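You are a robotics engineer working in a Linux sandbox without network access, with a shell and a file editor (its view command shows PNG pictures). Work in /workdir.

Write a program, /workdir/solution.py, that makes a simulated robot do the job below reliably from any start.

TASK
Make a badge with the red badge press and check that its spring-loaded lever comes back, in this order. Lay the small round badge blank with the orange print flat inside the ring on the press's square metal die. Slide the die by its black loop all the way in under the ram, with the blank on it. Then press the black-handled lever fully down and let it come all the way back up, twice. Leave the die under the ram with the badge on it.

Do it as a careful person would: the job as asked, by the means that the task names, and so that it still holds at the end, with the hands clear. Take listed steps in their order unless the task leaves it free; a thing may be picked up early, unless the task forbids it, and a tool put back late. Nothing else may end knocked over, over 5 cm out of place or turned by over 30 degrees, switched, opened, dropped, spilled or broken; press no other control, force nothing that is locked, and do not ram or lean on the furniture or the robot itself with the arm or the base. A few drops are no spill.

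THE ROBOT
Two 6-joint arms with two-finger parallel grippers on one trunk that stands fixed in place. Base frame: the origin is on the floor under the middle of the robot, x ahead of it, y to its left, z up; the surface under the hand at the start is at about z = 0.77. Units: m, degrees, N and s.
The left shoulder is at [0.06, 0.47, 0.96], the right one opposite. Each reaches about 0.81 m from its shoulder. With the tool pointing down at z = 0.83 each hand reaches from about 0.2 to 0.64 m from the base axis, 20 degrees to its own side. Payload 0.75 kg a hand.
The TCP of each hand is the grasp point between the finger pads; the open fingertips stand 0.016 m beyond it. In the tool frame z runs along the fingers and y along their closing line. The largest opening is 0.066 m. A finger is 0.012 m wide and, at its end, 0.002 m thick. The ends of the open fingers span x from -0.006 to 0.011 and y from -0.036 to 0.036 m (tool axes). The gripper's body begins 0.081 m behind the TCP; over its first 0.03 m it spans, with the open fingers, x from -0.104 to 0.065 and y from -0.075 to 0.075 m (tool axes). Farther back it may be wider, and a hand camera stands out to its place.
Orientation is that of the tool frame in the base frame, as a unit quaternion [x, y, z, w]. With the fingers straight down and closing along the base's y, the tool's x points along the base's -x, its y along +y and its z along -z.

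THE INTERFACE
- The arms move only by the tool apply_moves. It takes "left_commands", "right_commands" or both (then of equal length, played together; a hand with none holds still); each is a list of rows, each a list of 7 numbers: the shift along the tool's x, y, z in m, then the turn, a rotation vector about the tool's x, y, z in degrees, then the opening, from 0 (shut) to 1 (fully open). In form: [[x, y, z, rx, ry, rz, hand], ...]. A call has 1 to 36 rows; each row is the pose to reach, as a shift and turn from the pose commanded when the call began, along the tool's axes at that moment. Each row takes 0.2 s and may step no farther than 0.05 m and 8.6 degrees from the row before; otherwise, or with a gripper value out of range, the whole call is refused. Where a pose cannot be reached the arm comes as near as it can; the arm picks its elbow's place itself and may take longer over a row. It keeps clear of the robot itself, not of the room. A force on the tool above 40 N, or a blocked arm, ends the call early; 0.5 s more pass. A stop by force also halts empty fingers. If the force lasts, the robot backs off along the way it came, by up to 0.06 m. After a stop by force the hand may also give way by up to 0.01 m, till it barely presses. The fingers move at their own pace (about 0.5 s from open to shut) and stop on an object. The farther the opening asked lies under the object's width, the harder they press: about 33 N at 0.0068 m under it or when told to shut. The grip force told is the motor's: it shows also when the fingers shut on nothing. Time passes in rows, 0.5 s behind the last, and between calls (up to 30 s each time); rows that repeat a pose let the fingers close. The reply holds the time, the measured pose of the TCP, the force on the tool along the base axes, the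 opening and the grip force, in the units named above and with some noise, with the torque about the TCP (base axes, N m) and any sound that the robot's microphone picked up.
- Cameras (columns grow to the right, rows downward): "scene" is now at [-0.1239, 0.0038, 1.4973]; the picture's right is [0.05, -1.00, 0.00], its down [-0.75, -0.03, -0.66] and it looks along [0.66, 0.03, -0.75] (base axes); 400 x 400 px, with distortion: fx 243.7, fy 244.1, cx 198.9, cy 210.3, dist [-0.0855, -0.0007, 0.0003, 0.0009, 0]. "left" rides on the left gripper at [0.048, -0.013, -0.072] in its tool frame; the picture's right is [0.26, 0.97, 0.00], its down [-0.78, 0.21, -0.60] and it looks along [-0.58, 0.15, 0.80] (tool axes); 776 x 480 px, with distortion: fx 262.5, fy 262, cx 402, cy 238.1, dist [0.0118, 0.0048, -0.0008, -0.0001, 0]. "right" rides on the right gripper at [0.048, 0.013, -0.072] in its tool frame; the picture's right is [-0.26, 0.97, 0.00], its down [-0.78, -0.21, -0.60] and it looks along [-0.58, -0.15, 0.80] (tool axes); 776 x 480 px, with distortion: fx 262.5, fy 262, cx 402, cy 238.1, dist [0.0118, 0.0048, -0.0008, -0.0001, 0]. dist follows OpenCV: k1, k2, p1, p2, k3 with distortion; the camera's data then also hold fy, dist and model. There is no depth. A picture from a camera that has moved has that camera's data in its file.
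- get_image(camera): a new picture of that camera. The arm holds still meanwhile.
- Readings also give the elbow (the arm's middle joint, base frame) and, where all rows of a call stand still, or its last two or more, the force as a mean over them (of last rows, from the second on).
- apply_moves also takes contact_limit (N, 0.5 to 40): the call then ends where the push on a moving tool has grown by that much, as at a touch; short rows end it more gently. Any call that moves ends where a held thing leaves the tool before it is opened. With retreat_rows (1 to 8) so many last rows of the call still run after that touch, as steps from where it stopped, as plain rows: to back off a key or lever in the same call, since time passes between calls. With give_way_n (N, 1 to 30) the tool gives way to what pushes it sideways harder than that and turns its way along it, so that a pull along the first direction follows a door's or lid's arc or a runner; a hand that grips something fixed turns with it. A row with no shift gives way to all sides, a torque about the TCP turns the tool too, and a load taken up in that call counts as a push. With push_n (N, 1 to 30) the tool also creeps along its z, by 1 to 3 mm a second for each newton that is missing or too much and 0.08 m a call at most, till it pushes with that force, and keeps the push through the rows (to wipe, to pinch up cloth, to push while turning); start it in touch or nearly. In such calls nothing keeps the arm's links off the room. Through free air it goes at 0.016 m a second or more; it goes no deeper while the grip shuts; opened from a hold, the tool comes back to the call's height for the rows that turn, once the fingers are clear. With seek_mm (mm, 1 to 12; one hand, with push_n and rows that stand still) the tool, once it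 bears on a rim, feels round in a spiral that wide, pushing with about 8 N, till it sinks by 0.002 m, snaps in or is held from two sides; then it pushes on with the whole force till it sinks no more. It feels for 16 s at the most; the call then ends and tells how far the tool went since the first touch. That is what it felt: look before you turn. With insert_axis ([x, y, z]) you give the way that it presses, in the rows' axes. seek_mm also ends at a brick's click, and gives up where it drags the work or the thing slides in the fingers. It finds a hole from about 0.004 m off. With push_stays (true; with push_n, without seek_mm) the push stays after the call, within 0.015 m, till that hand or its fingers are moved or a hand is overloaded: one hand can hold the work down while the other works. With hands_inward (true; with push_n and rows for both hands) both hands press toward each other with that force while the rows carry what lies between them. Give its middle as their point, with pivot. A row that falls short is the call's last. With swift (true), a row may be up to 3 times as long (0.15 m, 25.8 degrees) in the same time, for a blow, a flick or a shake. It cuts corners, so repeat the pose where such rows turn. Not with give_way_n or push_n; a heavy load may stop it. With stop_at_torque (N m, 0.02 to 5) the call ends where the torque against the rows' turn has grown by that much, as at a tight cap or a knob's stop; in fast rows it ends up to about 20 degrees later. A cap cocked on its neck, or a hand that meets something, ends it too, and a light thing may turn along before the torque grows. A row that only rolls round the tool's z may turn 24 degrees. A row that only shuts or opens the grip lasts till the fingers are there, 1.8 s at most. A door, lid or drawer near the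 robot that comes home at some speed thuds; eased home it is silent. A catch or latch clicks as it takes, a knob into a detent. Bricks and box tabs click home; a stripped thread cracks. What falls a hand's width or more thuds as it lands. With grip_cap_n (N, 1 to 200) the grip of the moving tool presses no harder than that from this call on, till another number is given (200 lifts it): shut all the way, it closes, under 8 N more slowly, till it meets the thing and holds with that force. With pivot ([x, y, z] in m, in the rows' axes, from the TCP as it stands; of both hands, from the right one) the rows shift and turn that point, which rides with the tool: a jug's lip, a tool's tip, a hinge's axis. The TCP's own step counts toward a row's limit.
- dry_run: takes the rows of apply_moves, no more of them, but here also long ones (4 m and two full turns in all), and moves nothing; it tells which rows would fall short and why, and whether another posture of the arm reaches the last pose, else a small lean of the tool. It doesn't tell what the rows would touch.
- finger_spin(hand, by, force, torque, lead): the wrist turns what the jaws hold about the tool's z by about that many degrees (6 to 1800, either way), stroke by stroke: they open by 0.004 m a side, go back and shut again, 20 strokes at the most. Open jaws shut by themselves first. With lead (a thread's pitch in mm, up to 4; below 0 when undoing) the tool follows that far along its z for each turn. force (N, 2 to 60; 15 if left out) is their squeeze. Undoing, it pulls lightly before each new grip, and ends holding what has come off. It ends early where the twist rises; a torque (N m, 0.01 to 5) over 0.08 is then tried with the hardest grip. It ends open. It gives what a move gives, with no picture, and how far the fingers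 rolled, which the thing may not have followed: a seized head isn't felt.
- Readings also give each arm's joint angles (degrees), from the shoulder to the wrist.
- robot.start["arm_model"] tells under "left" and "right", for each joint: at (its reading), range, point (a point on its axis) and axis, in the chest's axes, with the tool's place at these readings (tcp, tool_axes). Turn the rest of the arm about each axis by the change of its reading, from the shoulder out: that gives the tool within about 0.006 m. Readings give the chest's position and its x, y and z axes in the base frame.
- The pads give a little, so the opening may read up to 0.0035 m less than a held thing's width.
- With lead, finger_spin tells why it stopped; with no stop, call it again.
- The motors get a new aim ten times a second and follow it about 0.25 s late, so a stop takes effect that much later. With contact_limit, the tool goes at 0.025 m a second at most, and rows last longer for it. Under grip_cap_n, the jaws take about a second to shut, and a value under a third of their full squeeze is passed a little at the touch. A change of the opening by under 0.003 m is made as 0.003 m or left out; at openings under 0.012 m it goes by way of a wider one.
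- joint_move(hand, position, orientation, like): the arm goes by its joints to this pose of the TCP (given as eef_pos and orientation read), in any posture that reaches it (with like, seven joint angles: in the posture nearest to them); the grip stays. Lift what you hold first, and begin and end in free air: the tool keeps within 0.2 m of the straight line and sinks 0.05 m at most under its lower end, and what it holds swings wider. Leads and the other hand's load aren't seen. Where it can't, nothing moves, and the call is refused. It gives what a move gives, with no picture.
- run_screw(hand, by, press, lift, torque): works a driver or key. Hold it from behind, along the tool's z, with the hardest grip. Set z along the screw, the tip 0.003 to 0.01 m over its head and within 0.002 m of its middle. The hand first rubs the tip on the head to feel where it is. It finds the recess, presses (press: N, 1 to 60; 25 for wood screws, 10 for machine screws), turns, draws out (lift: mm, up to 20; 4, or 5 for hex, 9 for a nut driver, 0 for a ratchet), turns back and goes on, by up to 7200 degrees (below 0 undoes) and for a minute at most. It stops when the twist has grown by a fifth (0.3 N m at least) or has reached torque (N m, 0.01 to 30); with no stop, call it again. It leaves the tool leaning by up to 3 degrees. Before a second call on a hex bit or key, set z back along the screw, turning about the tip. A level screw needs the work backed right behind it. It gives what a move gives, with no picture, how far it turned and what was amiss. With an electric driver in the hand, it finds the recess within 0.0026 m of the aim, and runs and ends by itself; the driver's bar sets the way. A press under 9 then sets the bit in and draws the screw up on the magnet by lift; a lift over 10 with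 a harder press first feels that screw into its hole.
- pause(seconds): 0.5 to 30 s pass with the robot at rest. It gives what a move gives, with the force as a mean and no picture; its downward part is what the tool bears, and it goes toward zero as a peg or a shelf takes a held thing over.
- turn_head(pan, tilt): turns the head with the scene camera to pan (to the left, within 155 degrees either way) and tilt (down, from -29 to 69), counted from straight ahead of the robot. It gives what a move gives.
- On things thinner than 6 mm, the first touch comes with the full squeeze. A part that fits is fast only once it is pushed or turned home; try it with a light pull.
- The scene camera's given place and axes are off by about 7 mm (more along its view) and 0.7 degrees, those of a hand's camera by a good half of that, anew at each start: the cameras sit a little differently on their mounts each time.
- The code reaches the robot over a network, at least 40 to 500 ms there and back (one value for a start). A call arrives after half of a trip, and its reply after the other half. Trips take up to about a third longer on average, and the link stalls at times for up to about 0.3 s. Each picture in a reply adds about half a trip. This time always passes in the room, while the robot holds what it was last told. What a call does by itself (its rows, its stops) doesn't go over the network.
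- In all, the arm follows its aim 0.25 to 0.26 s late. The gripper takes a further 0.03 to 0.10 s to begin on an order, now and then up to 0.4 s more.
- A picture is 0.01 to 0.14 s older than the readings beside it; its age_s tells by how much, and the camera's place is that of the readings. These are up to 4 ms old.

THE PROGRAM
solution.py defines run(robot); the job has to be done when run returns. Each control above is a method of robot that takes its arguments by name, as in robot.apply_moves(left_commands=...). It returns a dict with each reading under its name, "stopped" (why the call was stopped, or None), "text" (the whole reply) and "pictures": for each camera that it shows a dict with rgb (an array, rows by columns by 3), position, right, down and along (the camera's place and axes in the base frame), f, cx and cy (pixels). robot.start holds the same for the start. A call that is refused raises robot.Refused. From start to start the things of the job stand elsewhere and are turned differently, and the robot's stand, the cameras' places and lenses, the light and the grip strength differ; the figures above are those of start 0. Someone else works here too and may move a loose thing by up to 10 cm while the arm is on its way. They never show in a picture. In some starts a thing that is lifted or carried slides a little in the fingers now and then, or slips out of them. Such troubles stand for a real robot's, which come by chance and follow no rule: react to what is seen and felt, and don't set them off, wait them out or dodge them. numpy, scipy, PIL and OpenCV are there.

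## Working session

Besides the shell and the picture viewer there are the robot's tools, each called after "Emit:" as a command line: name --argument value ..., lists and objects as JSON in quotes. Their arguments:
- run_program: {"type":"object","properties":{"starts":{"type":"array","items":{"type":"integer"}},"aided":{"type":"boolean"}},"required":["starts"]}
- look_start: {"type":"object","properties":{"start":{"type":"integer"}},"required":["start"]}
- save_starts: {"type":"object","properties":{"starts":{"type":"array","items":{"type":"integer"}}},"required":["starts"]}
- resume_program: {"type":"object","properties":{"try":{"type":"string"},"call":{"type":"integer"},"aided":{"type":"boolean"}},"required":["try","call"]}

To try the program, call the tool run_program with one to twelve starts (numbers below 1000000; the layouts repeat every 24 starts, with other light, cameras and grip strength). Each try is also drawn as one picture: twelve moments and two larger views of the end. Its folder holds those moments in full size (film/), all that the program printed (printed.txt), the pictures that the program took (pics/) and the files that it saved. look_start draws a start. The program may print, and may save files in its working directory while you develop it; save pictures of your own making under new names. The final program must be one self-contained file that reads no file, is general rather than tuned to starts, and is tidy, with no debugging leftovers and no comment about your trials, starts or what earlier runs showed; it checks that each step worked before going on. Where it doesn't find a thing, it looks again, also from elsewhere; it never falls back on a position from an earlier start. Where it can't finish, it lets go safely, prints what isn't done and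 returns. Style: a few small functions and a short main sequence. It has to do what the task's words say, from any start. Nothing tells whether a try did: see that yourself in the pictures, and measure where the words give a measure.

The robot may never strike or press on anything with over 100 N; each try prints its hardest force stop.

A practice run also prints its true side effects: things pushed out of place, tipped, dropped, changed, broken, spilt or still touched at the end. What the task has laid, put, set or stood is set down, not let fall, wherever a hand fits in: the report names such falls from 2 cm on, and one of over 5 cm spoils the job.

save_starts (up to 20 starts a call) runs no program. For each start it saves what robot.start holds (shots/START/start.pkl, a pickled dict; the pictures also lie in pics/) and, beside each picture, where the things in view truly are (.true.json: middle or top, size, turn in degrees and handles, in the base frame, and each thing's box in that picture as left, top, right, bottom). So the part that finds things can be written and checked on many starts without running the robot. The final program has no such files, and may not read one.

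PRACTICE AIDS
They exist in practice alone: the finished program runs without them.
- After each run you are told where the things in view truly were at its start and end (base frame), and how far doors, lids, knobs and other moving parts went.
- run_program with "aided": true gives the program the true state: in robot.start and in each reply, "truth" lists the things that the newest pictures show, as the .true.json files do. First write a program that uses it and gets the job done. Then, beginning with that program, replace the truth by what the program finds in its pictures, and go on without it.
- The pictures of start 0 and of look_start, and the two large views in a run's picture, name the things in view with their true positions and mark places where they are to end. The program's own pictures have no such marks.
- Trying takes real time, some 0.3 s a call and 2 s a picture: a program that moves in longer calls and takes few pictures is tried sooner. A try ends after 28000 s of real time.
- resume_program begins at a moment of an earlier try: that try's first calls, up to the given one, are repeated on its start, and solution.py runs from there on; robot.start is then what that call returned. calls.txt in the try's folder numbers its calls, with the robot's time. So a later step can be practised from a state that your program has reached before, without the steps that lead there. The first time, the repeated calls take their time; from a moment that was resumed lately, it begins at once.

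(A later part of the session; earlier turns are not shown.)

View /workdir/dev/m.png

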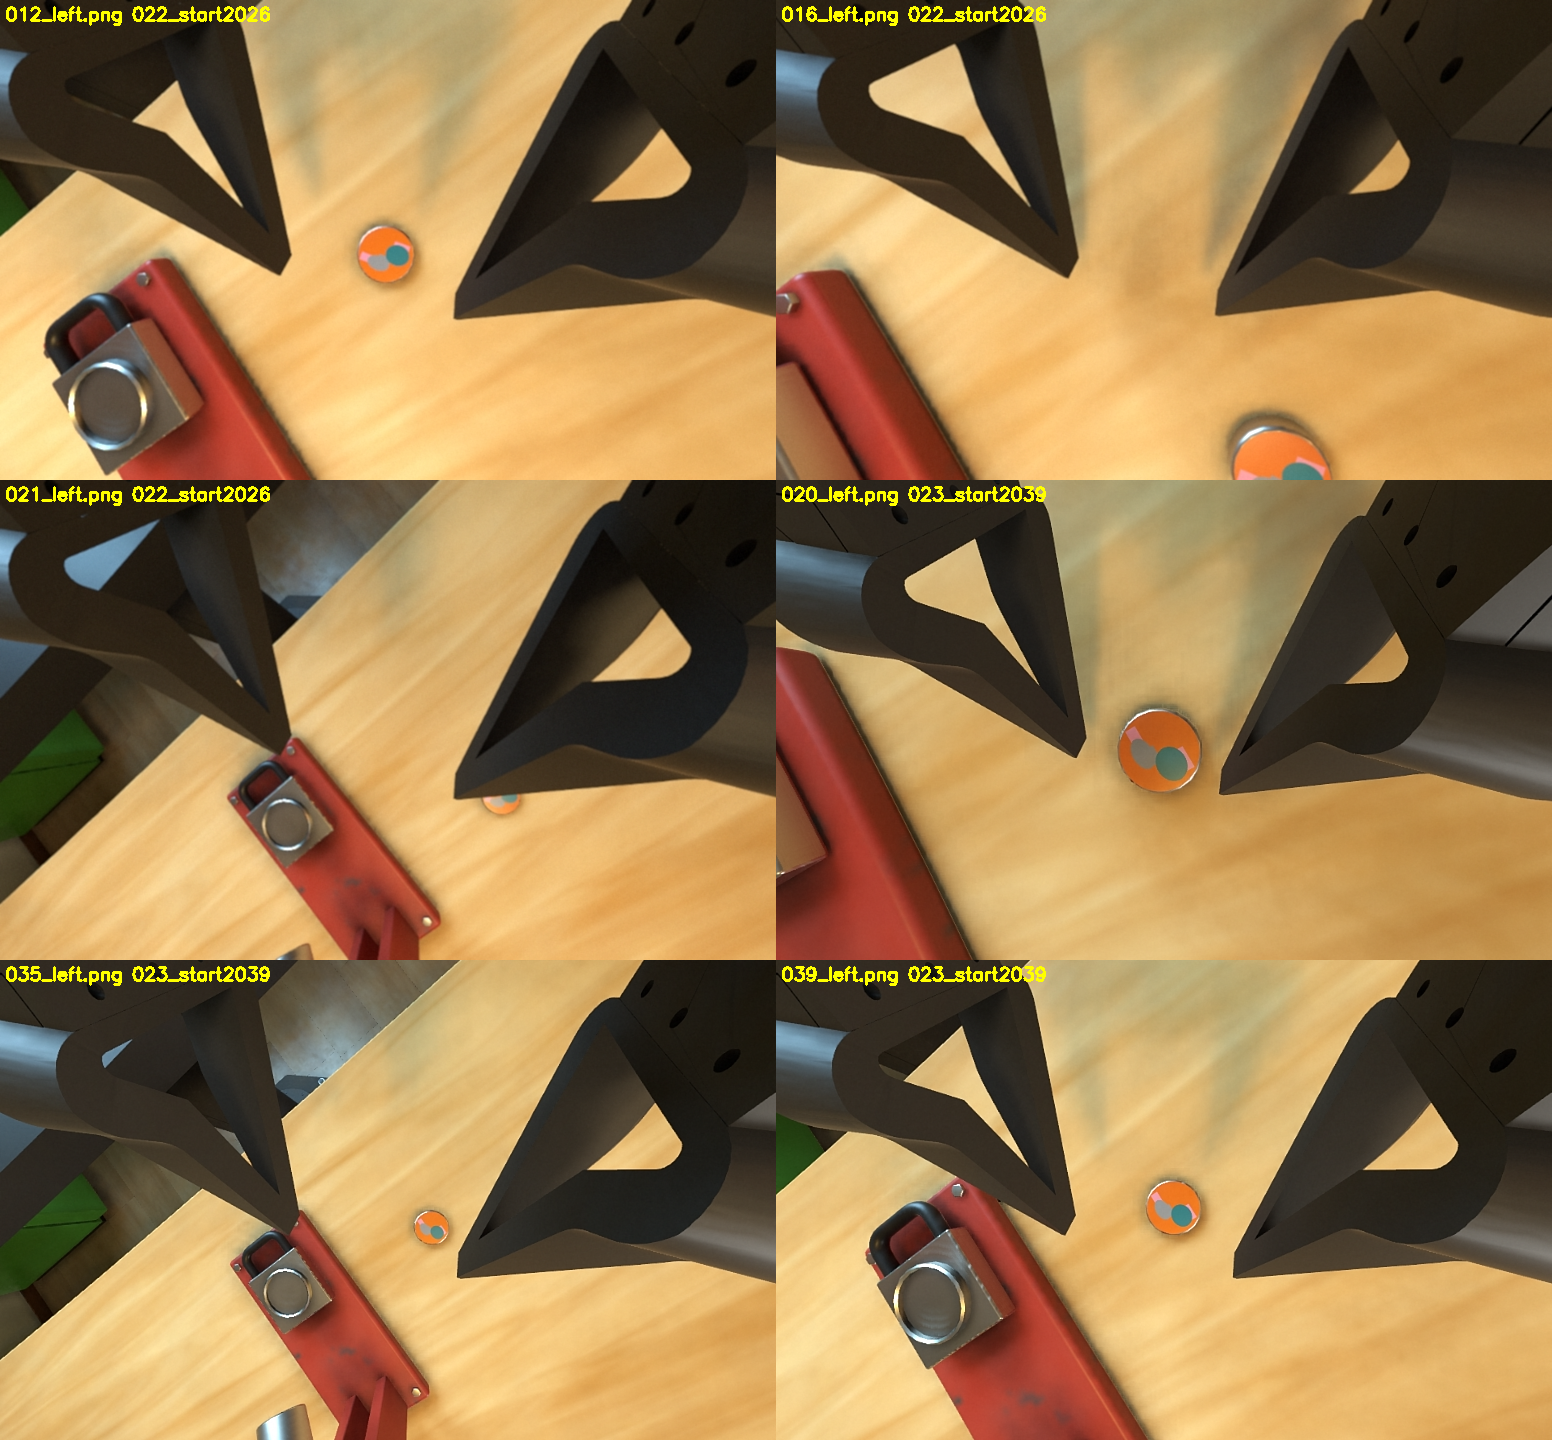

